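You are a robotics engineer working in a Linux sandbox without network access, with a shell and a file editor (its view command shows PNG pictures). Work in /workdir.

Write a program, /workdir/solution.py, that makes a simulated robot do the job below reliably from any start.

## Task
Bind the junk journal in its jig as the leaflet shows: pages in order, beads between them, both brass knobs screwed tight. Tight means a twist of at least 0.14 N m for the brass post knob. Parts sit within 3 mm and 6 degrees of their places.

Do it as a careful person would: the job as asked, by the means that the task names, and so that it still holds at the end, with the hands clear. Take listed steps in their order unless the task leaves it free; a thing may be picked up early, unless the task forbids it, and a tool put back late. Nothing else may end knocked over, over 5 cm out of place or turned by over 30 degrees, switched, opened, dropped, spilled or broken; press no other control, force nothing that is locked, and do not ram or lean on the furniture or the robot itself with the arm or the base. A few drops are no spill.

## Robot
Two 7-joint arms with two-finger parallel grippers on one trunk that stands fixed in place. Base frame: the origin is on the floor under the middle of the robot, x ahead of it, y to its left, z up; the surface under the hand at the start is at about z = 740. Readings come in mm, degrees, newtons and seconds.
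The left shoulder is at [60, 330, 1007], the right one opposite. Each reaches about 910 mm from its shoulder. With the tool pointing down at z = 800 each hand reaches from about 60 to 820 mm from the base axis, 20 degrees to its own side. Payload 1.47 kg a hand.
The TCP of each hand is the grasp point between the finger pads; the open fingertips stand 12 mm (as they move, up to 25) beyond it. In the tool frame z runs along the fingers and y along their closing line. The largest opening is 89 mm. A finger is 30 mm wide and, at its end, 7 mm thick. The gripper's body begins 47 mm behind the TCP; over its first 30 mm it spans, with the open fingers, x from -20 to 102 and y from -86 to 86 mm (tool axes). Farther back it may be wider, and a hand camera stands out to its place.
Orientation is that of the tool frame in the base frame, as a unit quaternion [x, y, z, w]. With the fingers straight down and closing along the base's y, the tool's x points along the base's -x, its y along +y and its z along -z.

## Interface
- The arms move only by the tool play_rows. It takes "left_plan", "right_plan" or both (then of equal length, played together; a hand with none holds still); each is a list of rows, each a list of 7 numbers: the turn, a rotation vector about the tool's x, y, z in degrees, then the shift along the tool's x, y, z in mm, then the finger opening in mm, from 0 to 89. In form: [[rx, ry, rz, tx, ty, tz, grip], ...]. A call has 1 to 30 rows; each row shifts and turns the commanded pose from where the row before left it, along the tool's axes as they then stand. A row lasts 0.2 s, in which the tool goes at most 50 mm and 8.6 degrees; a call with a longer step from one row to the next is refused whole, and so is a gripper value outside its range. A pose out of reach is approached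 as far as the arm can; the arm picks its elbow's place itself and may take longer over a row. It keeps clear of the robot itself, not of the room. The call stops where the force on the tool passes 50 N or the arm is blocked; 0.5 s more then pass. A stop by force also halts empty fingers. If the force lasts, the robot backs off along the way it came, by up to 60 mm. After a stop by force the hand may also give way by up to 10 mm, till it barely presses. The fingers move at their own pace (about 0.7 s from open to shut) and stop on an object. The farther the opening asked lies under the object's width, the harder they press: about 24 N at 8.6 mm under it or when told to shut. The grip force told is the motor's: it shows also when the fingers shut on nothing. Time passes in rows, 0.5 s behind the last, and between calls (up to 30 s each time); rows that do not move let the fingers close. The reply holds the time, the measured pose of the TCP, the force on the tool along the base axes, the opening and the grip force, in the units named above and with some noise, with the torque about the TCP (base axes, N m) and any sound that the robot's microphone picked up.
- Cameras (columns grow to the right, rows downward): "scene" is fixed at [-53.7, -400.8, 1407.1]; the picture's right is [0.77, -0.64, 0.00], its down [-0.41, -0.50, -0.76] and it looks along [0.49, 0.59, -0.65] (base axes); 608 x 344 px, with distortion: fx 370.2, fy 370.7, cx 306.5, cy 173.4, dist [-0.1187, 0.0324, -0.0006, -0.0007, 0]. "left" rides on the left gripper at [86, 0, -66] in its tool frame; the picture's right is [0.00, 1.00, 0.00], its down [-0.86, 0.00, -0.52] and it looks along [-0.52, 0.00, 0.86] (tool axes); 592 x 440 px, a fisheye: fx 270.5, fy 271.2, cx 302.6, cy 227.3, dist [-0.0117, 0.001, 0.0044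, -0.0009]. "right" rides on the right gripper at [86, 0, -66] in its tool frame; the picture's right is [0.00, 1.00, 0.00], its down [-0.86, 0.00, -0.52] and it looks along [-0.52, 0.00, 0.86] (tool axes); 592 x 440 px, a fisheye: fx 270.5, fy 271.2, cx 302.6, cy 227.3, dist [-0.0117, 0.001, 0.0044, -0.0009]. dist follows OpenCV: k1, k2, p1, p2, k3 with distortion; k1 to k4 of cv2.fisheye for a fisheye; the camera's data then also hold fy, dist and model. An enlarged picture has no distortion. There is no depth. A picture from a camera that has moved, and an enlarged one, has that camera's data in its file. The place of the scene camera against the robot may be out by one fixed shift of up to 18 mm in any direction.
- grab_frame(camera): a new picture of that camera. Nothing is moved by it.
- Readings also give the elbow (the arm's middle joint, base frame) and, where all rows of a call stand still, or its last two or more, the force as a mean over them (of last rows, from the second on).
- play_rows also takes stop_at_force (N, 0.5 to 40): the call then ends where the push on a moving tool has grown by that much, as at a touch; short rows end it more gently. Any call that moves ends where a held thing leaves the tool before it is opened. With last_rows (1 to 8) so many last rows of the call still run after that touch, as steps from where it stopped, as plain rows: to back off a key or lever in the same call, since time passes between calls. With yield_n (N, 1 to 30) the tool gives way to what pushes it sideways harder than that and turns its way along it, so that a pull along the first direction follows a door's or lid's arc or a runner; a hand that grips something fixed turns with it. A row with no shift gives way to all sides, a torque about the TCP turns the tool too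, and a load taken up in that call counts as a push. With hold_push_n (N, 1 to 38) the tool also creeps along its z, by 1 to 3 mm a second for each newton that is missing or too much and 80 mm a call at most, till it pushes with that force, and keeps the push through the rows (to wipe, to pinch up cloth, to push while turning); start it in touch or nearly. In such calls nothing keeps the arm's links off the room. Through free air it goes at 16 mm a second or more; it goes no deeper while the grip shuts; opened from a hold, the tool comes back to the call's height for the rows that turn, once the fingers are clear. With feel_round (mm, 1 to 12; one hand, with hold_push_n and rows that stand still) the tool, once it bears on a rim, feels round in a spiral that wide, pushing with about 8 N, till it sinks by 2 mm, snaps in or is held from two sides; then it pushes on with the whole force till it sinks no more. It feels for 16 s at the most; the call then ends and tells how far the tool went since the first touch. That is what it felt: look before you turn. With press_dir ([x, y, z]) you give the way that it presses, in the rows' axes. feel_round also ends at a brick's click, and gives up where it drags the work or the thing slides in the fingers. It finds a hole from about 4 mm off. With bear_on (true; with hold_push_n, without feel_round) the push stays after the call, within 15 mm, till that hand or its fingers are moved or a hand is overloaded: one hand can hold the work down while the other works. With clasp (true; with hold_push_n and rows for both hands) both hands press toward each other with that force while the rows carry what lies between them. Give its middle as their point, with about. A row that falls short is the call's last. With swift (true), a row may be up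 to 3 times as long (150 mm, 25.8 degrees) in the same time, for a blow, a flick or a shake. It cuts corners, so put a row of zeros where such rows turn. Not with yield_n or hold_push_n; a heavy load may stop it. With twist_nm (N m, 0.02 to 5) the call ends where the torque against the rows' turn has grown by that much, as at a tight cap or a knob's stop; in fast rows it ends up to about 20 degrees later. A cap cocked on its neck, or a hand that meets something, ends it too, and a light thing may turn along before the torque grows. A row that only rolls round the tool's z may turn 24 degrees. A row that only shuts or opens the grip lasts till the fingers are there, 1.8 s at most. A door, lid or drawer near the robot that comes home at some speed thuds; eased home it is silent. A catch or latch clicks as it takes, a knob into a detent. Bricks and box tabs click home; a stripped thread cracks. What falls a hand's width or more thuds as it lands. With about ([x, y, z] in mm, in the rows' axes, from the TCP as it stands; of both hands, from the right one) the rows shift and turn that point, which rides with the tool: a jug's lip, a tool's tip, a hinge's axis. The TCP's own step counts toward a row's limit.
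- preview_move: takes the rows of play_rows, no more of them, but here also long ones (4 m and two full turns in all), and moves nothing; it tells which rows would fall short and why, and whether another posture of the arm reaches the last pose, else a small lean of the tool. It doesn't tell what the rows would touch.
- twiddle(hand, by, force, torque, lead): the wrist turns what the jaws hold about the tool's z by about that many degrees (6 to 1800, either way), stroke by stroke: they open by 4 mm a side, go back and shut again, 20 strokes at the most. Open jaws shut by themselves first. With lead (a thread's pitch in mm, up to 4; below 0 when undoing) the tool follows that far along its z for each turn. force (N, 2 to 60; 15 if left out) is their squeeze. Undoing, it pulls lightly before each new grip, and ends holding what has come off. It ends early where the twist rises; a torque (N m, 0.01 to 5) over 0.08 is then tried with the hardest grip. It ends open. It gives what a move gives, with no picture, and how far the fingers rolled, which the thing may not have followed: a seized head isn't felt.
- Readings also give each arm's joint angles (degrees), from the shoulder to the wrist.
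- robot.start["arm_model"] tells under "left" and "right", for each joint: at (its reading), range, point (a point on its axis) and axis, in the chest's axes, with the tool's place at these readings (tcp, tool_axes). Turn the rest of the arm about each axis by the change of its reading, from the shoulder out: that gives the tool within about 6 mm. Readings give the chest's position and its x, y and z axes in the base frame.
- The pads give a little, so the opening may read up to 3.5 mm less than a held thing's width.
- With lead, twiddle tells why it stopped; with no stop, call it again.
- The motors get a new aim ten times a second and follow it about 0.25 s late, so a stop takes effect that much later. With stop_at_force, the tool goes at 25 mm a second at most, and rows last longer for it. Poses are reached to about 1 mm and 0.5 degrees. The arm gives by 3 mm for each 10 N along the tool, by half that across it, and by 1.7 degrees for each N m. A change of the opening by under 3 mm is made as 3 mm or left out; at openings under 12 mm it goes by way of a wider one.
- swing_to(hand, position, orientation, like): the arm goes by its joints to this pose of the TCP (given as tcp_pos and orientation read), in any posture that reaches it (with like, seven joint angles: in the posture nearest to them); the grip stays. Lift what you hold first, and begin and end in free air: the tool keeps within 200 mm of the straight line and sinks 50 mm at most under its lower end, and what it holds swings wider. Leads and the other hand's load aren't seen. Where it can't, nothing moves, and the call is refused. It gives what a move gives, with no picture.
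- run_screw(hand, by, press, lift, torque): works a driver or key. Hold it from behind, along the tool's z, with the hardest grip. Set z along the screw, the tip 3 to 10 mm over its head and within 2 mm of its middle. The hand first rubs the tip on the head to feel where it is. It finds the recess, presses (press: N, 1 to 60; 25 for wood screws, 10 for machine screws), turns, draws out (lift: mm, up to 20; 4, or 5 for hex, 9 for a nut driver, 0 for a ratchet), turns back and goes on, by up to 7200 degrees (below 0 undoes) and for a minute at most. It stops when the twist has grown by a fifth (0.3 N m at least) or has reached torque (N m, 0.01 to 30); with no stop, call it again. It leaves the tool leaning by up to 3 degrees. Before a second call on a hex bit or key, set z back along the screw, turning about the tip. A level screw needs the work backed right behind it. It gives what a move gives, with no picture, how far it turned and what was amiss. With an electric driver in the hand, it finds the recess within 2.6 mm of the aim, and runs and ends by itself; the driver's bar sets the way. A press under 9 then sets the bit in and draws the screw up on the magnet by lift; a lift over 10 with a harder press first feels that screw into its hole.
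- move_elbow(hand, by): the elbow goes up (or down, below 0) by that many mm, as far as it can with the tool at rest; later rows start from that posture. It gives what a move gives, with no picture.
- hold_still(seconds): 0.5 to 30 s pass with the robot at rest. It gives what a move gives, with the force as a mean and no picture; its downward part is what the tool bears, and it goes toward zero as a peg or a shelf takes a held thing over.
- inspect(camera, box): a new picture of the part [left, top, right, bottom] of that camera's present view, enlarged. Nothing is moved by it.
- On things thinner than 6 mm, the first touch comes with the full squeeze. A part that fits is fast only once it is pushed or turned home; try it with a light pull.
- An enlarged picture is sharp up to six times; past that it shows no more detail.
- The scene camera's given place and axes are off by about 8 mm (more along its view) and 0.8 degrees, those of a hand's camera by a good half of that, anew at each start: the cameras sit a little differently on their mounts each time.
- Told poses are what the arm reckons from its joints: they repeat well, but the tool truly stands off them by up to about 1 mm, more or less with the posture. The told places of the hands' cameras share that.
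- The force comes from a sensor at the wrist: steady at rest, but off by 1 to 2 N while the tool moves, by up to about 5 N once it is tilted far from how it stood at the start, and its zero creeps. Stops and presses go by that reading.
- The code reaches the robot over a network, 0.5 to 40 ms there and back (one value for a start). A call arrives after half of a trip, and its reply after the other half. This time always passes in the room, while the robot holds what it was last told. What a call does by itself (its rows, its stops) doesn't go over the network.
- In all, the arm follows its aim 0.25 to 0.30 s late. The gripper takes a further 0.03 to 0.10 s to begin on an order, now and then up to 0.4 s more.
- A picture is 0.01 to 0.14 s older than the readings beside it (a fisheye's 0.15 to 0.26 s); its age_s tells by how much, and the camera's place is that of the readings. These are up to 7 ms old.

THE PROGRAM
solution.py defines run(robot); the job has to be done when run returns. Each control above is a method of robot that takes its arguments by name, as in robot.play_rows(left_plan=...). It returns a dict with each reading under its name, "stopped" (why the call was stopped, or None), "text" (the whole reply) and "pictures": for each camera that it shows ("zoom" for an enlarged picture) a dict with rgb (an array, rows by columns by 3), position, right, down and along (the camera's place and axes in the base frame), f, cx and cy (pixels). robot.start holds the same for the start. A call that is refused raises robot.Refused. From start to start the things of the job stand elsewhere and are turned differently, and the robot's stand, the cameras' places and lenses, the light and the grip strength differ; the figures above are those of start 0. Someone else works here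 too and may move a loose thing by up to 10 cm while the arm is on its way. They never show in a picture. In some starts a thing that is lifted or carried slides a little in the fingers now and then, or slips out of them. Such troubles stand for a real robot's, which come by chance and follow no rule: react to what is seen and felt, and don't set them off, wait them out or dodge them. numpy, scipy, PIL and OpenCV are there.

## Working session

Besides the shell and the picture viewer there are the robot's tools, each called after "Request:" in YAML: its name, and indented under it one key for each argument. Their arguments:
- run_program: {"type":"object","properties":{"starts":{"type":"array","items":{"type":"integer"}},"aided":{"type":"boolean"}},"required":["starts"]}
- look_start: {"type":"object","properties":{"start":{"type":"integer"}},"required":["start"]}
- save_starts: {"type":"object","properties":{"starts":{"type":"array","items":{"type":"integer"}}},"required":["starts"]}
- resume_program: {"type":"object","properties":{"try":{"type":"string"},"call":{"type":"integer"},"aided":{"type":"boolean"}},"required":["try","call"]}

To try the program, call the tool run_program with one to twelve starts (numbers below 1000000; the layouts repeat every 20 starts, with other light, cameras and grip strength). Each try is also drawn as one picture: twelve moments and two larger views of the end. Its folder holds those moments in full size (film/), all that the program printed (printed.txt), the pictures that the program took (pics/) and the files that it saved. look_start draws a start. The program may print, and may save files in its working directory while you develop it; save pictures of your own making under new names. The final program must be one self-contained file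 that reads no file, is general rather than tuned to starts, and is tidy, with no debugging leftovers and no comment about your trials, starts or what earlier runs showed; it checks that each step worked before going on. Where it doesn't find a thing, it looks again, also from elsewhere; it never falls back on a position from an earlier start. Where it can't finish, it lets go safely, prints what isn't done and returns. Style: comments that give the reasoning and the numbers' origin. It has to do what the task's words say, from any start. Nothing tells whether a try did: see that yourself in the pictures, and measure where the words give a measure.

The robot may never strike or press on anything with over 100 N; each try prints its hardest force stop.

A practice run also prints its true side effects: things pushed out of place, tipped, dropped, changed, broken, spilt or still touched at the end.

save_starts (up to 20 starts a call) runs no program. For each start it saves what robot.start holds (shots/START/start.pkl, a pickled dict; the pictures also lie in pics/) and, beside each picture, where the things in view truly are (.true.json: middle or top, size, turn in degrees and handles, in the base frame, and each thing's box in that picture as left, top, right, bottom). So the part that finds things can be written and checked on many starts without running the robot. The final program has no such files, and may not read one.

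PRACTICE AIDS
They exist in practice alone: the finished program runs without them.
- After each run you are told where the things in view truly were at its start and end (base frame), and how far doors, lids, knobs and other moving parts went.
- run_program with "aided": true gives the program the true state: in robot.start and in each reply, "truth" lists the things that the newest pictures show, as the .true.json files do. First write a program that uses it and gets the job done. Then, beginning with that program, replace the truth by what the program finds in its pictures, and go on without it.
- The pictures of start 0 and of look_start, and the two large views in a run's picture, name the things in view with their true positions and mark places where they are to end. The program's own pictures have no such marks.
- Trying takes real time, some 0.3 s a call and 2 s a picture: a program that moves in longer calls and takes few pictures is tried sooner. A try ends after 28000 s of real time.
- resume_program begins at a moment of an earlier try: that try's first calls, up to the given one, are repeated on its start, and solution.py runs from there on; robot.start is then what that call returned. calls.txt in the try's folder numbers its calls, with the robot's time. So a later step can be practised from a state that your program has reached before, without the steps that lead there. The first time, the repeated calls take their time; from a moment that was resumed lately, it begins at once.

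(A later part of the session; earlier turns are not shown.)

```bash
cd /workdir/dev; cat src/20_find.py src/30_hand.py
```

```text
# --------------------------------------------------------------------------------------
# Finding things in wide pictures, by matching painted likenesses on a plan of the table
# --------------------------------------------------------------------------------------

def plan(view, centre, half, z, pitch):
    """The picture laid flat on the level z: (image, where it is valid, its points). Columns
    run along the base's x and rows along its y."""
    x, y = (c + np.arange(-h, h + 1e-6, pitch) for c, h in zip(centre, half))
    points = np.stack(np.meshgrid(x, y, [z]), -1)[:, :, 0]
    return view.sample(view.rgb, view.project(points)), view.shows(points), points


def hues(rgb):
    """Brightness and two colour ratios as logarithms, so that a colour cast or a shadow only
    adds a constant. Brightness varies most with the light and so counts least."""
    r, g, b = np.moveaxis(np.log(np.asarray(rgb, np.float32) + 8.0), -1, 0)
    return np.stack([0.17 * (r + g + b), r - g, b - g], -1)


def leaf_likeness(leaf, pitch):
    """A leaf with a strip of tray round it, in hues; its middle is the leaf's middle."""
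    (x0, y0), (x1, y1) = leaf.corners
    margin = JIG_MARGIN if leaf is BACK else 7.0
    nx, ny = (2 * int((size / 2 + margin) / pitch) + 1 for size in (x1 - x0, y1 - y0))
    x, y = np.meshgrid(*((np.arange(4 * n) - (4 * n - 1) / 2) * pitch / 4 for n in (nx, ny)))
    y = y + (y0 + y1) / 2
    image = np.full(x.shape + (3,), TRAY_BROWN, np.float32)
    image[(abs(x) < x1) & (y > y0) & (y < y1)] = leaf.colour
    if leaf.motif:
        image[(abs(x) < SCRAP_HALF[0]) & (abs(y - SCRAP_Y) < SCRAP_HALF[1])] = SCRAP_WHITE
    for cx, cy, rx, ry, colour in leaf.motif:
        image[np.hypot((x - cx) / rx, (y - cy) / ry) < 1] = colour
    image[np.hypot(x, y - BUTTON_Y) < leaf.radius + 1] = leaf.button_colour
    return hues(cv2.resize(image, (nx, ny), interpolation=cv2.INTER_AREA))


def find_leaves(view, leaves, centre, half, z):
    """The best match of each leaf, lying any way round on the level z: {leaf: (score, pose)}."""
    pitch = 3.0
    image, valid, points = plan(view, centre, half, z, pitch / 2)
    image = hues(cv2.GaussianBlur(image, (0, 0), 0.8))
    image[~valid] = hues(TRAY_BROWN)
    likeness = {leaf: leaf_likeness(leaf, pitch) for leaf in leaves}
    best = {leaf: (-1.0, None) for leaf in leaves}
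    for angle in np.arange(-90.0, 90.0, 6.0):
        R = spin(angle)[:2, :2]
        reach = np.abs(R.T) @ half
        nx, ny = (2 * reach / pitch).astype(int) + 1
        corner = np.array(centre[:2]) - R @ reach
        to_plan = np.c_[2 * R, (corner - points[0, 0, :2]) / (pitch / 2)]
        turned = cv2.warpAffine(image, to_plan, (nx, ny), borderValue=hues(TRAY_BROWN).tolist(),
                                flags=cv2.INTER_LINEAR | cv2.WARP_INVERSE_MAP)
        # A little fixed grain keeps blank areas from matching everything perfectly.
        turned += np.random.default_rng(0).normal(0, 0.01, turned.shape).astype(np.float32)
        for leaf, template in likeness.items():
            rows, cols = template.shape[:2]
            u, v = np.meshgrid(np.arange(nx - cols + 1), np.arange(ny - rows + 1))
            middles = corner + pitch * np.stack([u + cols // 2, v + rows // 2], -1) @ R.T
            for flip in (0, 180):
                score = cv2.matchTemplate(turned, template[::-1, ::-1] if flip else template,
                                          cv2.TM_CCOEFF_NORMED)
                at = np.unravel_index(score.argmax(), score.shape)
                if score[at] > best[leaf][0]:
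                    middle = Pose([*middles[at], z], spin(angle + flip))
                    best[leaf] = float(score[at]), middle @ Pose(-middle_of(leaf))
    return best


def middle_of(part):
    """The middle of a part's top face, in its own frame."""
    return np.append(np.mean(part.corners, axis=0), 0.0) if isinstance(part, Leaf) else np.zeros(3)


def peaks(score, points, least, apart):
    """The places of a score map's maxima over `least`, best first."""
    top = (score >= cv2.dilate(score, np.ones((apart, apart), np.uint8))) & (score > least)
    return sorted(zip(score[top].tolist(), points[top]), key=lambda peak: -peak[0])


def find_pucks(view, puck, centre, half, z):
    """Likely beads or knobs with their tops on the level z: [(score, place)], best first."""
    image, valid, points = plan(view, centre, half, z, 1.0)
    if not valid.any():
        return []
    image = hues(cv2.GaussianBlur(image, (0, 0), 0.7))
    r = np.hypot(*np.mgrid[-16:17, -16:17])

    def mean(layer, inner, outer):
        zone = ((r >= inner) & (r < outer)).astype(np.float32)
        return cv2.filter2D(layer, -1, zone / zone.sum())

    def band(layer, inner, outer):
        middle = mean(layer, inner, outer)
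        return middle, np.sqrt(np.maximum(mean(layer * layer, inner, outer) - middle ** 2, 0))

    light, red, blue = np.moveaxis(image, -1, 0)
    if puck is BEAD:
        # An even, pale ring of bare wood with a dark bore, lighter than what is round it.
        face, uneven = band(light, 4.5, 8.0)
        score = np.minimum(face - mean(light, 0.0, 2.5), 2.5 * (face - mean(light, 10.5, 14.0)))
        wooden = (mean(blue, 4.5, 8.0) < 0.1) & (mean(red, 4.5, 8.0) > -0.1)
        score = np.where(wooden, score - uneven, 0.0)
    else:
        # Brass, dull or shining, has far less blue than the wood, and about as much red.
        face, uneven = band(-blue, 0.0, 9.0)
        wood = np.maximum(mean(-blue, 13.0, 16.0), np.percentile(-blue[valid], 35))
        redness = np.abs(mean(red, 0.0, 9.0) - np.median(red[valid]))
        score = face - wood - 0.5 * uneven - np.maximum(redness - 0.15, 0.0)
    score = score * cv2.erode(valid.astype(np.uint8), np.ones((15, 15), np.uint8))
    return peaks(score.astype(np.float32), points, 0.08, 17)


def clutter(view, centre, half, z):
    """Where the colour steps, on a plan of the level z with 2 mm a pixel: (map, its points).
    Wood grain and soft shadows stay under the threshold; what does not show counts as taken."""
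    image, valid, points = plan(view, centre, half, z, 2.0)
    image = hues(cv2.GaussianBlur(image, (0, 0), 0.8))
    step = cv2.morphologyEx(image, cv2.MORPH_GRADIENT, np.ones((3, 3), np.uint8))
    return (np.linalg.norm(step, axis=2) > 0.1) | ~valid, points


# --------------------------------------------------------------------------------------
# One arm with its gripper and camera
# --------------------------------------------------------------------------------------

def upright(place, yaw):
    """A tool pose with the fingers straight down. At yaw 0 they close along the base's y and
    the camera is on the robot's side."""
    return Pose(place, spin(yaw) @ FINGERS_DOWN)


def raised(pose, by):
    return Pose(pose.p + [0.0, 0.0, by], pose.R)


def at_height(pose, z):
    return raised(pose, z - pose.p[2])


@dataclass
class Load:
    part: object
    held: Pose              # the part's pose in the tool's frame
    origin: Pose            # where it lay when it was taken


class Hand:
    def __init__(self, robot, readings, side):
        self.robot, self.readings, self.side = robot, readings, side
        self.order, self.load = self.opening, None
        self.aim, self.doubt = self.pose, 1.0
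        self.shoulder = np.add(readings["chest position"], readings["arm_model"][side]["point"][0])
        picture = readings["pictures"][side]
        axes = np.array([picture[axis] for axis in ("right", "down", "along")]).T
        camera = Pose(picture["position"], Rotation.from_matrix(axes).as_matrix())
        self.mount = self.pose.inverse() @ camera
        self.first_view = self.view(picture)

    @property
    def pose(self):
        axes = Rotation.from_quat(self.readings[self.side + "_orientation"]).as_matrix()
        return Pose(self.readings[self.side + "_tcp_pos"], axes)

    @property
    def opening(self):
        return self.readings[self.side + "_grip_width"]

    @property
    def joints(self):
        return self.readings[self.side + "_joint angles"]

    @property
    def push(self):
        """The upward force on the tool."""
        return self.readings[self.side + "_force"][2]

    @property
    def twist(self):
        """The torque against a clockwise turn, as seen from above."""
        return self.readings[self.side + "_wrist_torque"][2]

    def stretch(self, place):
        return float(np.linalg.norm(place[:2] - self.shoulder[:2]))

    def within_reach(self, place):
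        """The nearest place to this one that the hand gets to while pointing down."""
        away = np.append(place[:2] - self.shoulder[:2], 0.0)
        return place + unit(away) * (np.clip(self.stretch(place), 230.0, REACH - 15.0)
                                     - self.stretch(place))

    def mid_yaw(self, place):
        """The yaw in the middle of the wrist's range: the camera faces away from the shoulder.
        The elbow stands outward, which turns the forearm inward by about 12 degrees."""
        away = place - self.shoulder
        return math.degrees(math.atan2(away[1], away[0])) + np.sign(self.shoulder[1]) * 168.0

    def winding(self, place, yaw):
        """How far from the middle of its range a yaw puts the wrist. Near half a turn either way
        would do, and the way that the wrist is wound now decides."""
        lean = 0.15 * np.sign(self.shoulder[1]) * self.joints[6]
        return lean + wrap(yaw - self.mid_yaw(place) - lean)

    def easy_yaw(self, place, yaw):
        """The nearest yaw that keeps the wrist 25 degrees off its stops."""
        return self.mid_yaw(place) + float(np.clip(self.winding(place, yaw), -150.0, 150.0))

    # ---- moving ----

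    def call(self, control, **arguments):
        try:
            reply = getattr(self.robot, control)(**arguments)
        except self.robot.Refused as refusal:
            raise Miss(f"{control} was refused ({refusal})") from refusal
        self.readings.update(reply)
        return reply

    def play(self, rows, **options):
        """Plays rows of six numbers at the ordered opening; tells whether they were stopped."""
        for first in range(0, len(rows), 30):
            some = self.rounded(rows[first:first + 30])
            plan_rows = [[*row, float(self.order)] for row in some.tolist()]
            reply = self.call("play_rows", **{self.side + "_plan": plan_rows}, **options)
            self.reckon(some, exact=not reply["stopped"] and "hold_push_n" not in options)
            if self.load and not self.holds(self.load.part):
                raise Miss(f"the {self.load.part.name} slipped out of the fingers")
            if reply["stopped"]:
                return True
        return False

    @staticmethod
    def rounded(rows):
        """The robot rounds each shift to 0.1 mm, so each row takes over the remainder."""
        rows, rest = np.array(rows, float), np.zeros(3)
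        for row in rows:
            wanted = row[3:] + rest
            row[3:] = np.round(wanted, 1)
            rest = (wanted - row[3:]) @ turn(row[:3])
        return rows

    def reckon(self, rows, exact):
        """Keeps track of the commanded pose, from which the next rows count. The arm ends each
        move about 0.35 mm off it, anew each time, so steering by the last reading alone would
        add that scatter twice. A one-number Kalman filter blends rows and readings instead;
        `doubt` is its variance in units of that scatter's."""
        for row in rows:
            self.aim = self.aim @ Pose(row[3:], turn(row[:3]))
        off = self.aim.step_to(self.pose)
        way = np.linalg.norm(rows[:, 3:], axis=1).sum()
        if not exact or np.linalg.norm(off[:3]) > 2.5 or np.linalg.norm(off[3:]) > 1.0:
            self.aim, self.doubt = self.pose, 1.0
        elif way > 2.0:
            self.doubt += 0.03 + (way / 250.0) ** 2
            self.doubt /= self.doubt + 1.0
            self.aim = self.aim.moved(self.doubt * off)

    def rows(self, start, end, step):
        """Rows along the straight line between two poses, at most `step` mm and 8 degrees each.
        They turn the way round that the wrist allows."""
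        swing = (wrap(self.mid_yaw(end.p) - self.mid_yaw(start.p))
                 + self.winding(end.p, end.yaw) - self.winding(start.p, start.yaw))
        if abs(swing) > 150.0:
            half = Pose((start.p + end.p) / 2, spin(swing / 2) @ start.R)
            return self.rows(start, half, step) + self.rows(half, end, step)
        twist = Rotation.from_matrix(start.R.T @ end.R).as_rotvec(degrees=True)
        shift = end.p - start.p
        count = math.ceil(max(1.0, np.linalg.norm(shift) / step, np.linalg.norm(twist) / 8.0))
        return [[*twist / count, *(start.R @ turn(twist * i / count)).T @ shift / count]
                for i in range(count)]

    def poses_to(self, target):
        """Poses 10 mm apart along the straight line from here to the target."""
        poses = [self.aim]
        for row in self.rows(self.aim, target, 10.0):
            poses.append(poses[-1] @ Pose(row[3:], turn(row[:3])))
        return poses

    def go(self, *poses, step=40.0):
        """Through free air by way of the poses. Two rows of rest end it, as a picture is up to
        0.26 s old and has to show the hand standing still."""
        for _ in range(3):
            way = (self.aim,) + poses
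            rows = [row for a, b in zip(way, way[1:]) for row in self.rows(a, b, step)]
            stopped = self.play(rows + [[0.0] * 6] * 2)
            off = self.pose.inverse() @ poses[-1]
            if np.linalg.norm(off.p) < 2.5 and Rotation.from_matrix(off.R).magnitude() < 0.02:
                return
            if stopped and "force" in self.readings["stopped"]:
                break
            poses = poses[-1:]
        raise Miss(f"the {self.side} hand did not get to {np.round(poses[-1].p)}")

    def ease_arm(self):
        """Long turns of the wrist draw the elbow aside, till at last the shoulder runs into a
        stop. The upper arm's roll shows it, and lifting the elbow undoes it. Once that arm has
        rolled half round, only a swing by the joints does, which needs free air."""
        if abs(self.joints[2]) <= 25.0:
            return
        self.aim, self.doubt = self.pose, 1.0
        if abs(self.joints[2]) > 90.0 and self.aim.p[2] > SWING_Z:
            x, y, _ = self.aim.p - self.shoulder
            plain = [-math.degrees(math.atan2(y, x)), self.winding(self.aim.p, self.aim.yaw)]
            heading, roll = (np.sign(self.shoulder[1]) * np.array(plain)).tolist()
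            with suppress(Miss):
                self.call("swing_to", hand=self.side, position=self.aim.p.tolist(),
                          orientation=self.readings[self.side + "_orientation"],
                          like=[heading, 0.0, 0.0, 110.0, 0.0, 50.0, roll])
                self.aim = self.pose
        else:
            self.call("move_elbow", hand=self.side, by=60.0)

    def feel(self, target, step, force):
        """Toward the target till the push grows by `force`; tells whether it touched. The stop
        comes 0.25 s late, so the step per row sets how hard the touch gets."""
        return self.play(self.rows(self.aim, target, step), stop_at_force=force)

    def stir(self, centre, radius):
        """Once round a small level circle and back to its centre."""
        way = [self.aim, *(Pose(p, centre.R) for p in ring(centre.p, radius, 8)[0]), centre]
        self.play([row for a, b in zip(way, way[1:]) for row in self.rows(a, b, 2.0)])

    def screw(self, degrees, shift, twist):
        """Rolls about the tool's z, clockwise from above, while it sinks by the knobs' pitch and
        shifts level by `shift`. Tells whether the twist stopped it. The rows grow to 16 degrees
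        and fade again over four steps, as a jerk reads like a twist."""
        count = math.ceil(degrees / 16.0) + 3
        ramp = np.minimum(np.minimum(np.arange(count, 0, -1), np.arange(1, count + 1)), 4.0)
        shares = ramp / ramp.sum()
        way = self.aim.R.T @ shift + [0.0, 0.0, KNOB_PITCH * degrees / 360.0]
        return self.play([[0.0, 0.0, share * degrees, *share * way @ spin(done * degrees)]
                          for share, done in zip(shares, np.cumsum(shares) - shares)],
                         twist_nm=twist)

    def grip(self, opening):
        self.order = opening
        self.play([[0.0] * 6] * 2)

    def release(self, part):
        self.load = None
        self.grip(2 * part.radius + FINGER_PLAY)

    def holds(self, part):
        """The pads give, so the opening reads up to 3.5 mm under the width of what they hold."""
        return self.order < self.opening - 2.0 and -4.5 < self.opening - 2 * part.radius < 1.5

    # ---- looking ----

    def view(self, picture):
        return View(picture, self.pose, self.opening, self.mount)

    def wide(self):
        return self.view(self.call("grab_frame", camera=self.side)["pictures"][self.side])

    def close_up(self, points, margin):
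        """An enlarged picture of the points, with `margin` mm round them. After a long move the
        arm creeps on by a millimetre for about a second, and pictures lag the readings."""
        self.call("hold_still", seconds=1.0)
        fisheye = self.view(self.robot.start["pictures"][self.side])
        rows, cols = fisheye.rgb.shape[:2]
        points = np.array(points, float).reshape(-1, 3)
        uv = fisheye.project(points)
        # Under a sixth of the picture's width, enlarging shows no more detail.
        half = np.ptp(uv, axis=0).max() / 2 + margin * fisheye.scale(points.mean(0))
        half = min(max(half, cols / 12), rows / 2)
        middle = np.clip((uv.min(0) + uv.max(0)) / 2, half, [cols - half, rows - half])
        box = [int(v) for v in (*middle - half, *middle + half)]
        return self.view(self.call("inspect", camera=self.side, box=box)["pictures"]["zoom"])
```

```bash
cd /workdir/dev; cat src/40_measure.py; sed -n 1,290p src/50_job.py
```

```text
# --------------------------------------------------------------------------------------
# Measuring things in close-ups
# --------------------------------------------------------------------------------------

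def outline_of(part):
    if isinstance(part, Leaf):
        return partial(leaf_outline, part)
    return bead_outline if part is BEAD else knob_outline


def extent(part):
    """Points round a part, in its own frame, for framing a close-up."""
    if isinstance(part, Leaf):
        (x0, y0), (x1, y1) = part.corners
        return np.array([[x, y, 0.0] for x in (x0, x1) for y in (y0, y1)])
    return ring([0, 0, 0], part.radius, 4)[0]


def grasp(part, yaw):
    """The tool's pose in the frame of the part that it holds. A leaf is held by its button. A
    knob is held 1.5 mm higher than a bead, so that the fingertips stay off the cover."""
    if isinstance(part, Leaf):
        tips = np.array([0.0, BUTTON_Y, TIP_GAP])
    else:
        tips = np.array([0.0, 0.0, TIP_GAP - part.height + (1.5 if part is KNOB else 0.0)])
    return upright(tips + [0.0, 0.0, finger_reach(2 * part.radius)], yaw)


def measure(view, part, guess, span, tilt=0.0):
    """The part's pose, from a guess within `span` mm and `tilt` degrees of leaning; None unless
    its edges bear it out and, for a leaf, its colour does."""
    outline, is_leaf = outline_of(part), isinstance(part, Leaf)
    starts = [guess]
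    if is_leaf:
        # Its edges lie so far apart that a wrong turn or distance has to be searched for too.
        middle = guess @ Pose(middle_of(part))
        sight = unit(middle.p - view.camera.p)
        starts = [middle.moved([*depth * sight, 0.0, 0.0, angle]) @ Pose(-middle_of(part))
                  for depth in np.linspace(-span, span, 5) for angle in (-4, -2, 0, 2, 4)]
    start = search(view, outline, starts, span, max(0.5, span / 12))
    spread = (span, span, span, tilt, tilt, 4.0 if is_leaf else 0.0)
    pose = fit([view], outline, start, spread, (2.0, 1.2, 0.7, 0.4, 0.4))
    shares = support(view, outline, pose)
    trace_log('  measure', part.name, guess.step_to(pose), shares)
    if np.sort(shares)[-2:].min() < 0.55 or shares.mean() < 0.55:
        return None
    return None if is_leaf and leaf_by_colour(view, pose) is not part else pose


def leaf_by_colour(view, pose):
    """Which leaf lies at the pose, by its board's colour against its own white scrap."""
    border = join(sides(5.0 - SCRAP_HALF, SCRAP_HALF - 5.0, 0.0, 0.0, 10))[0] + [0, SCRAP_Y, 0]
    strips = join([stretch([-42, y, 0], [42, y, 0], 15) for y in (-112.0, -9.0, 9.0)])[0]
    white, board = view.colour(pose(border)), view.colour(pose(strips))
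    if white is None or board is None:
        return None
    tint = hues(board) - hues(white) + hues(SCRAP_WHITE)
    trace_log('  tint', np.array([np.linalg.norm(tint - hues(leaf.colour)) for leaf in LEAVES]))
    return min(LEAVES, key=lambda leaf: np.linalg.norm(tint - hues(leaf.colour)))


def measure_jig(view, guess):
    """The empty jig's pose, from a guess within 9 mm and 5 degrees; None if it is not there."""
    starts = [Pose(guess.p, spin(a) @ guess.R) for a in range(-5, 6)]
    start = search(view, jig_outline, starts, 9.0, 0.75)
    pose = fit([view], jig_outline, start, (3, 3, 0, 0, 0, 3))
    trace_log('  jig', guess.step_to(pose), support(view, jig_outline, pose))
    return pose if support(view, jig_outline, pose).mean() > 0.45 else None


def measure_posts(view, jig, bare, span):
    """The jig's pose from its two posts, of which `bare` mm show; None if one is not there."""
    outline = partial(posts_outline, bare=bare)
    starts = [Pose(jig.p, spin(a) @ jig.R) for a in np.arange(-span, span + 0.1, 1.0)]
    pose = fit([view], outline, search(view, outline, starts, span, 0.5), (3, 3, 0, 0, 0, 3),
               (0.9, 0.6, 0.4))
    trace_log('  posts', jig.step_to(pose), support(view, outline, pose))
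    return pose if support(view, outline, pose).reshape(2, 2).mean(1).min() > 0.45 else None


def measure_post(view, top, bare):
    """The place of one post's top, from a guess within 4 mm; None if it is not there."""
    outline = partial(post_outline, bare=bare)
    pose = fit([view], outline, search(view, outline, [Pose(top)], 4.0, 0.4), (3, 3, 0, 0, 0, 0),
               (0.8, 0.5, 0.4))
    trace_log('  post', pose.p - top, support(view, outline, pose))
    return pose.p if support(view, outline, pose).mean() > 0.5 else None


def solve_mount(mount, sightings, leaf_z):
    """The camera's true pose on the tool, from sightings (tool pose, leaf's pose in the camera)
    of one level leaf whose height was felt. Returns it with each sighting's misfit in mm."""
    middle = Pose(middle_of(CREAM))
    first = sightings[0][0] @ mount @ sightings[0][1] @ middle

    def misfits(x):
        leaf = Pose([first.p[0] + x[6], first.p[1] + x[7], leaf_z], spin(first.yaw + x[8]))
        offs = [leaf.inverse() @ tool @ mount.moved(x) @ seen @ middle for tool, seen in sightings]
        # Readings and fits are good to about 0.1 mm and 0.06 degrees: a degree weighs 1.5 mm.
        return np.array([[*off.p, *1.5 * Rotation.from_matrix(off.R).as_rotvec(degrees=True)]
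                         for off in offs])

    x = least_squares(lambda x: misfits(x).ravel(), np.zeros(9), loss="soft_l1", f_scale=0.2).x
    return mount.moved(x), np.abs(misfits(x)).max(1)


# --------------------------------------------------------------------------------------
# The job. The left hand, whose side the jig and the pages are on, does the binding. The right
# hand only brings parts nearer that lie beyond the left one's reach.
# --------------------------------------------------------------------------------------

TRIES = 6
LOOK_HEIGHT = 250.0         # a page is then 110 pixels wide and a bead 20
LOOK_HALF = np.array([190.0, 250.0])        # what a picture from there shows well
# Fingers and load pass over the posts with the TCP at this height.
TRAVEL_Z = BACK_Z + POST_HEIGHT + POST_GAP + finger_reach(20.0) + 4.0
# At this yaw the camera is right over a held leaf's holes.
LEAF_YAW = 270.0
# At about this yaw the fingers' linkage passes beside the other post on a bead's way down.
BEAD_YAW = 20.0
STROKE = 280.0              # degrees of the wrist's 350 that one stroke on a knob uses
SNUG_NM = 0.08              # a free knob takes under 0.04 N m
# The task asks for 0.14 N m, and the sensor is good to 0.02. The pads slip on a knob at about
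# 0.01 N m for each newton of grip, so the second figure is for a weak grip.
TIGHT_NM = (0.2, 0.17)


class Binder:
    def __init__(self, robot):
        readings = dict(robot.start)
        self.left, self.right = Hand(robot, readings, "left"), Hand(robot, readings, "right")
        self.jig = None                             # the pose of the back cover
        self.top_leaf, self.level = BACK, 0.0       # the uppermost leaf, its height over that
        self.last_seen = {}                         # where to look first for each kind of part
        self.border = self.right.pose.p[1]          # the left hand stays left of this y

    # ---- the jig's geometry ----

    @property
    def bare(self):
        """How much of a post's length is sure to show above the beads."""
        return float(np.clip(POST_HEIGHT - self.level - BEAD.height - 3.0, 7.0, 25.0))

    def post_top(self, post):
        return self.jig([POST_X[post], 0.0, POST_HEIGHT])

    def seat(self, part, post):
        """The pose that a part is to end in: a leaf lies on the beads, anything else on a leaf."""
        if isinstance(part, Leaf):
            return self.jig @ Pose([0.0, 0.0, self.level + BEAD.height + part.height])
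        return self.jig @ Pose([POST_X[post], 0.0, self.level + part.height])

    # ---- getting about ----

    @staticmethod
    def travel(hand, target):
        """Up, across above the posts, and down to the target."""
        way = [at_height(hand.aim, TRAVEL_Z)] if hand.pose.p[2] < TRAVEL_Z - 3.0 else []
        if target.p[2] < TRAVEL_Z - 3.0:
            way.append(at_height(target, TRAVEL_Z))
        hand.ease_arm()
        hand.go(*way, target)
        hand.ease_arm()

    def carry(self, hand, target):
        """Takes the load to the target at 100 mm a second. It stays low wherever the jig is not
        near, so that it has not far to fall if it slips."""
        part, held = hand.load.part, hand.load.held
        hand.ease_arm()
        line = hand.poses_to(target)
        middles = np.array([(pose @ held)(middle_of(part)) for pose in line])
        # Half the diagonals of the jig and of a cover, or the fingers' spread at a post's height.
        room = 110.0 + (95.0 if isinstance(part, Leaf) else 55.0)
        near = np.linalg.norm((middles - self.jig(middle_of(BACK)))[:, :2], axis=1) < room
        low = TRAY_Z + CARRY_GAP + part.height + target.p[2] - middles[-1, 2]
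        heights = np.where(near[:-1] | near[1:], max(TRAVEL_Z, target.p[2]), low)
        way = [at_height(line[0], heights[0])]
        for i in np.flatnonzero(np.diff(heights)):
            way += [at_height(line[i + 1], z) for z in heights[i:i + 2]]
        hand.go(*way, at_height(target, heights[-1]), target, step=20.0)
        hand.ease_arm()

    def look_down_on(self, place, height, yaw=0.0):
        """Takes the left camera about `height` mm over the place, which it then sees clear of
        the fingers. The camera sits 86 mm beside the TCP and 66 mm above it."""
        z = max(place[2] + height - 66.0, TRAVEL_Z)
        yaw = self.left.easy_yaw(place, yaw)
        ahead = spin(yaw) @ [86.0 - 0.3 * height, 0.0, 0.0]
        x, y, _ = place + ahead
        target = self.left.within_reach(np.array([x, max(y, self.border), z]))
        self.travel(self.left, upright(target, self.left.easy_yaw(target, yaw)))

    def beyond(self, places, margin=0.0):
        """Which places the left hand cannot take anything from."""
        far = np.linalg.norm((places - self.left.shoulder)[..., :2], axis=-1) > REACH - margin
        return far | (places[..., 1] < self.border + margin)

    def park(self, hand):
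        """Out of the other hand's way, high up and near the robot. The right hand goes no
        farther aside than it must, as the room there is not known."""
        y = self.border - 180.0 if hand is self.right else hand.shoulder[1]
        place = np.array([hand.shoulder[0] + 250.0, y, hand.shoulder[2] + 90.0])
        yaw = hand.mid_yaw(place) + np.clip(hand.winding(hand.aim.p, hand.aim.yaw), -140.0, 140.0)
        self.travel(hand, upright(place, yaw))

    # ---- finding ----

    def survey(self):
        """Notes what the first pictures show, as hints for where to look."""
        view = self.left.first_view
        found = find_leaves(view, (*LEAVES, BACK), view.tool.p, np.array([260.0, 600.0]), TRAY_Z + 4)
        for leaf, (score, pose) in found.items():
            if score > 0.5:
                self.last_seen[leaf] = pose(middle_of(leaf))
        view = self.right.first_view
        for puck, count in ((KNOB, 2), (BEAD, 10)):
            found = find_pucks(view, puck, view.tool.p, (240.0, 420.0), TRAY_Z + puck.height)
            places = [place for score, place in found[:count] if score > 0.15]
            if places:
                self.last_seen[puck] = np.median(places, axis=0)
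            if places and puck is BEAD:
                self.border = min(place[1] for place in places) - 20.0
        trace_log('survey', self.border, {k.name: v.astype(int).tolist() for k, v in self.last_seen.items()})

    def views(self, part):
        """Wide pictures, each with the spot that it is aimed at: first where the part was last
        seen, then outward over all the table that the hand can get above."""
        first = np.append(self.last_seen.get(part, self.left.first_view.tool.p)[:2], TRAY_Z)
        grid = [np.array([x, self.border + y, TRAY_Z])
                for x in (310.0, 490.0) for y in (0.0, 240.0, 480.0, 720.0)]
        for spot in [first, *sorted(grid, key=lambda spot: np.linalg.norm(spot - first))]:
            self.look_down_on(spot, LOOK_HEIGHT)
            yield self.left.wide(), spot

    def guesses(self, view, spot, part):
        """Where the view suggests that a loose part lies, the most urgent place first."""
        if isinstance(part, Leaf):
            score, pose = find_leaves(view, [part], spot, LOOK_HALF, TRAY_Z + part.height)[part]
            trace_log('  guess', part.name, score, pose.p, pose.yaw)
            return [pose] if score > 0.6 else []
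        # One that fell on the stack has to come off before the next leaf goes on.
        top, eye, found = BACK_Z + self.level + part.height, view.camera.p, []
        low, high = self.top_leaf.corners
        for z in (top, TRAY_Z + part.height):
            for score, place in find_pucks(view, part, spot, LOOK_HALF, z):
                sighted = eye + (place - eye) * (top - eye[2]) / (z - eye[2])
                x, y, _ = self.jig.inverse()(sighted)
                on_stack = low[0] < x < high[0] and low[1] < y < high[1]
                on_post = math.hypot(abs(x) - POST_X[1], y) < 11.0
                if on_stack == (z == top) and not on_post:
                    found.append(((score < 0.2, not on_stack, np.linalg.norm(place - spot)), place))
        trace_log('  guess', part.name, [(*k[:2], *p.astype(int).tolist()) for k, p in sorted(found, key=lambda f: f[0])[:4]])
        return [Pose(place) for _, place in sorted(found, key=lambda f: f[0])[:4]]

    def find(self, part):
        """The pose of a loose part, borne out by a close-up, with a wide view of its place."""
        for view, spot in self.views(part):
            for guess in self.guesses(view, spot, part):
                close = self.left.close_up(guess(extent(part)), 14.0)
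                pose = measure(close, part, guess, 10.0, 3.0 if isinstance(part, Leaf) else 0.0)
                if pose:
                    self.last_seen[part] = pose(middle_of(part))
                    return pose, view
        raise Miss(f"no loose {part.name} is to be seen")

    def find_jig(self):
        """Finds the jig by the leaf that lies uppermost in it."""
        leaf, z = self.top_leaf, BACK_Z + self.level
        for view, spot in self.views(BACK):
            score, guess = find_leaves(view, [leaf], spot, LOOK_HALF, z)[leaf]
            if score < 0.6:
                continue
            self.look_down_on(guess([0.0, -30.0, 0.0]), 190.0, BEAD_YAW)
            tops = at_height(guess, BACK_Z)([[x, 0.0, POST_HEIGHT] for x in POST_X])
            close = self.left.close_up([*guess(extent(leaf)), *tops], 12.0)
            pose = measure_jig(close, guess) if leaf is BACK else measure(close, leaf, guess, 9.0)
            if pose:
                self.jig = at_height(pose, BACK_Z)
                self.last_seen[BACK] = self.jig(middle_of(BACK))
                return
        raise Miss("the jig is not to be seen")

    def calibrate(self):
        """Finds how the left camera truly sits on its hand. Its given place is some 4 mm off,
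        and the holes are only 0.7 mm wider in radius than the posts. Views of one page from all
        round give the camera's pose but for its height, which a touch on the button gives."""
        hand = self.left
        page = min(LEAVES[:-1], key=lambda leaf: abs(
            hand.stretch(self.last_seen.get(leaf, hand.shoulder)) - 450.0))
        pose, _ = self.find(page)
        sightings = []
        for yaw, height, aside in ((90, 180, 0), (90, 180, 110), (90, 260, 0), (90, 180, -110),
                                   (150, 180, 0), (210, 200, 60), (270, 180, -100),
                                   (270, 180, 100)):
            self.look_down_on(pose(middle_of(page)) + spin(yaw) @ [0, aside, 0], height, yaw)
            view = hand.close_up(pose(extent(page)), 14.0)
            seen = measure(view, page, pose, 14.0, 2.0)
            if seen:
                pose = Pose(seen.p, spin(seen.yaw))
                sightings.append((view.tool, view.camera.inverse() @ seen))
        if len(sightings) < 6:
            raise Miss(f"the {page.name} did not show from all sides")
        mount, misfit = solve_mount(hand.mount, sightings, pose.p[2])
        trace_log('calib', page.name, misfit)
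        if np.sort(misfit)[-2] > 0.6:
            raise Miss(f"the views of the {page.name} do not agree")
        pose = sightings[-1][0] @ mount @ sightings[-1][1]
        hand.order = 14.0                           # both fingertips then meet the button
        lift = page.button_height + finger_reach(hand.order)
        button = upright([*pose([0.0, BUTTON_Y, 0.0])[:2], TRAY_Z + page.height + lift], LEAF_YAW)
        self.travel(hand, raised(button, 8.0))
        touched = hand.feel(raised(button, -8.0), 1.0, 2.0)
        page_z = hand.pose.p[2] - lift
        hand.go(raised(button, 20.0))
        mount, _ = solve_mount(mount, sightings, page_z)
        trace_log('mount', page_z, touched, mount.p, hand.mount.step_to(mount))
        # Had the page gone, the touch would have come a button's height and more too low.
        if not touched or abs(page_z - TRAY_Z - page.height) > 5.0:
            raise Miss(f"the {page.name}'s button was not felt where it was seen")
        hand.mount = mount

    # ---- picking up and setting down ----

    def choose_grasp(self, hand, view, part, pose):
        """The grasp that the wrist allows, with the gripper's body off the posts and, round a
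        bead or knob, with free ground for the fingers."""
        is_leaf = isinstance(part, Leaf)
        taken, points = clutter(view, pose.p, (40.0, 40.0), pose.p[2])

        def cost(yaw):
            tool = pose @ grasp(part, yaw)
            strain = abs(wrap(hand.easy_yaw(tool.p, tool.yaw) - tool.yaw))
            x, y, z = tool.inverse()([self.post_top(0), self.post_top(1)]).T
            posts = ((x > -35.0) & (x < 125.0) & (abs(y) < 100.0) & (z < -35.0)).sum()
            if is_leaf:
                return strain + posts + 0.001 * abs(yaw - LEAF_YAW)
            x, y, _ = np.moveaxis(tool.inverse()(points), -1, 0)
            under = (abs(x) < FINGER_WIDTH / 2 + 2.0) & (abs(abs(y) - part.radius - 11.0) < 7.0)
            return strain + posts + taken[under].mean() + 0.0005 * abs(wrap(yaw - BEAD_YAW))

        # Over the jig the wrist has room for a leaf that is held from 45 degrees less to 15 more.
        yaws = LEAF_YAW + np.arange(-45.0, 16.0, 5.0) if is_leaf else np.arange(0.0, 360.0, 10.0)
        yaw = min(yaws, key=cost)
        trace_log('  grasp', yaw, cost(yaw))
        return grasp(part, yaw)

    def pick(self, hand, view, part, pose):
        """Takes the part, after a last look from just above it: it may have been moved."""
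        hold, is_leaf = self.choose_grasp(hand, view, part, pose), isinstance(part, Leaf)
        over = 22.0 + (part.button_height if is_leaf else part.height)
        # The right hand goes by what the left camera measured, and gets more room for that.
        hand.order = 2 * part.radius + FINGER_PLAY + (5.0 if hand is self.right else 0.0)
        self.travel(hand, raised(pose @ hold, over))
        close = hand.close_up(pose(extent(part)), 14.0)
        seen = measure(close, part, pose, 10.0, 3.0 if is_leaf else 0.0)
        if not seen:
            raise Miss(f"the {part.name} is no longer where it was")
        if hand is self.left:
            pose = seen
        target = pose @ hold
        hand.go(raised(target, over - 5.0))
        blocked = hand.feel(raised(target, 5.0), 3.0, 4.0)
        # The fingertips feel their way down to a leaf, so that they hold its button deeply.
        blocked = blocked or (hand.feel(raised(target, -3.0 if is_leaf else 0.0), 1.0, 2.0)
                              and hand.pose.p[2] > target.p[2] + 3.5)
        if blocked:
            raise Miss(f"the fingers met something beside the {part.name}")
        hand.grip(2 * part.radius - SQUEEZE)
        trace_log('grip', part.name, pose.p, hand.pose.p - target.p, hand.opening, hand.readings[hand.side + '_grasp_force'])
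        if not hand.holds(part):
            raise Miss(f"the {part.name} is not in the fingers")
        hand.load = Load(part, hand.pose.inverse() @ pose, pose)

    def set_down(self, hand, pose):
        """Lowers the load at the pose till it rests, and lets go."""
        part, target = hand.load.part, pose @ hand.load.held.inverse()
        self.carry(hand, raised(target, 14.0))
        if not hand.feel(raised(target, -14.0), 1.0, 3.0):
            raise Miss(f"the {part.name} found nothing to rest on")
        hand.release(part)
        self.last_seen[part] = pose(middle_of(part))
        hand.go(at_height(hand.aim, TRAVEL_Z))

    def free_spot(self, view, part, pose):
        """The nearest pose for the part on clear ground, well within the left hand's reach."""
        middle = pose(middle_of(part))
        taken, points = clutter(view, middle, (240.0, 240.0), TRAY_Z)
        own = abs(pose.inverse()(points) - middle_of(part))[..., :2]
        size = np.ptp(extent(part), axis=0)[:2]
        taken &= ~(own < size / 2 + 10.0).all(-1)
        room = size + (24.0 if isinstance(part, Leaf) else 50.0)
        count = cv2.boxFilter(taken.astype(np.float32), -1, tuple(int(n) for n in room / 2),
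                              normalize=False)
        handles = points + grasp(part, 0.0).p - middle_of(part)
        cost = (10.0 * count + np.linalg.norm(points - middle, axis=-1)
                + 1e6 * self.beyond(handles, 25.0))
```

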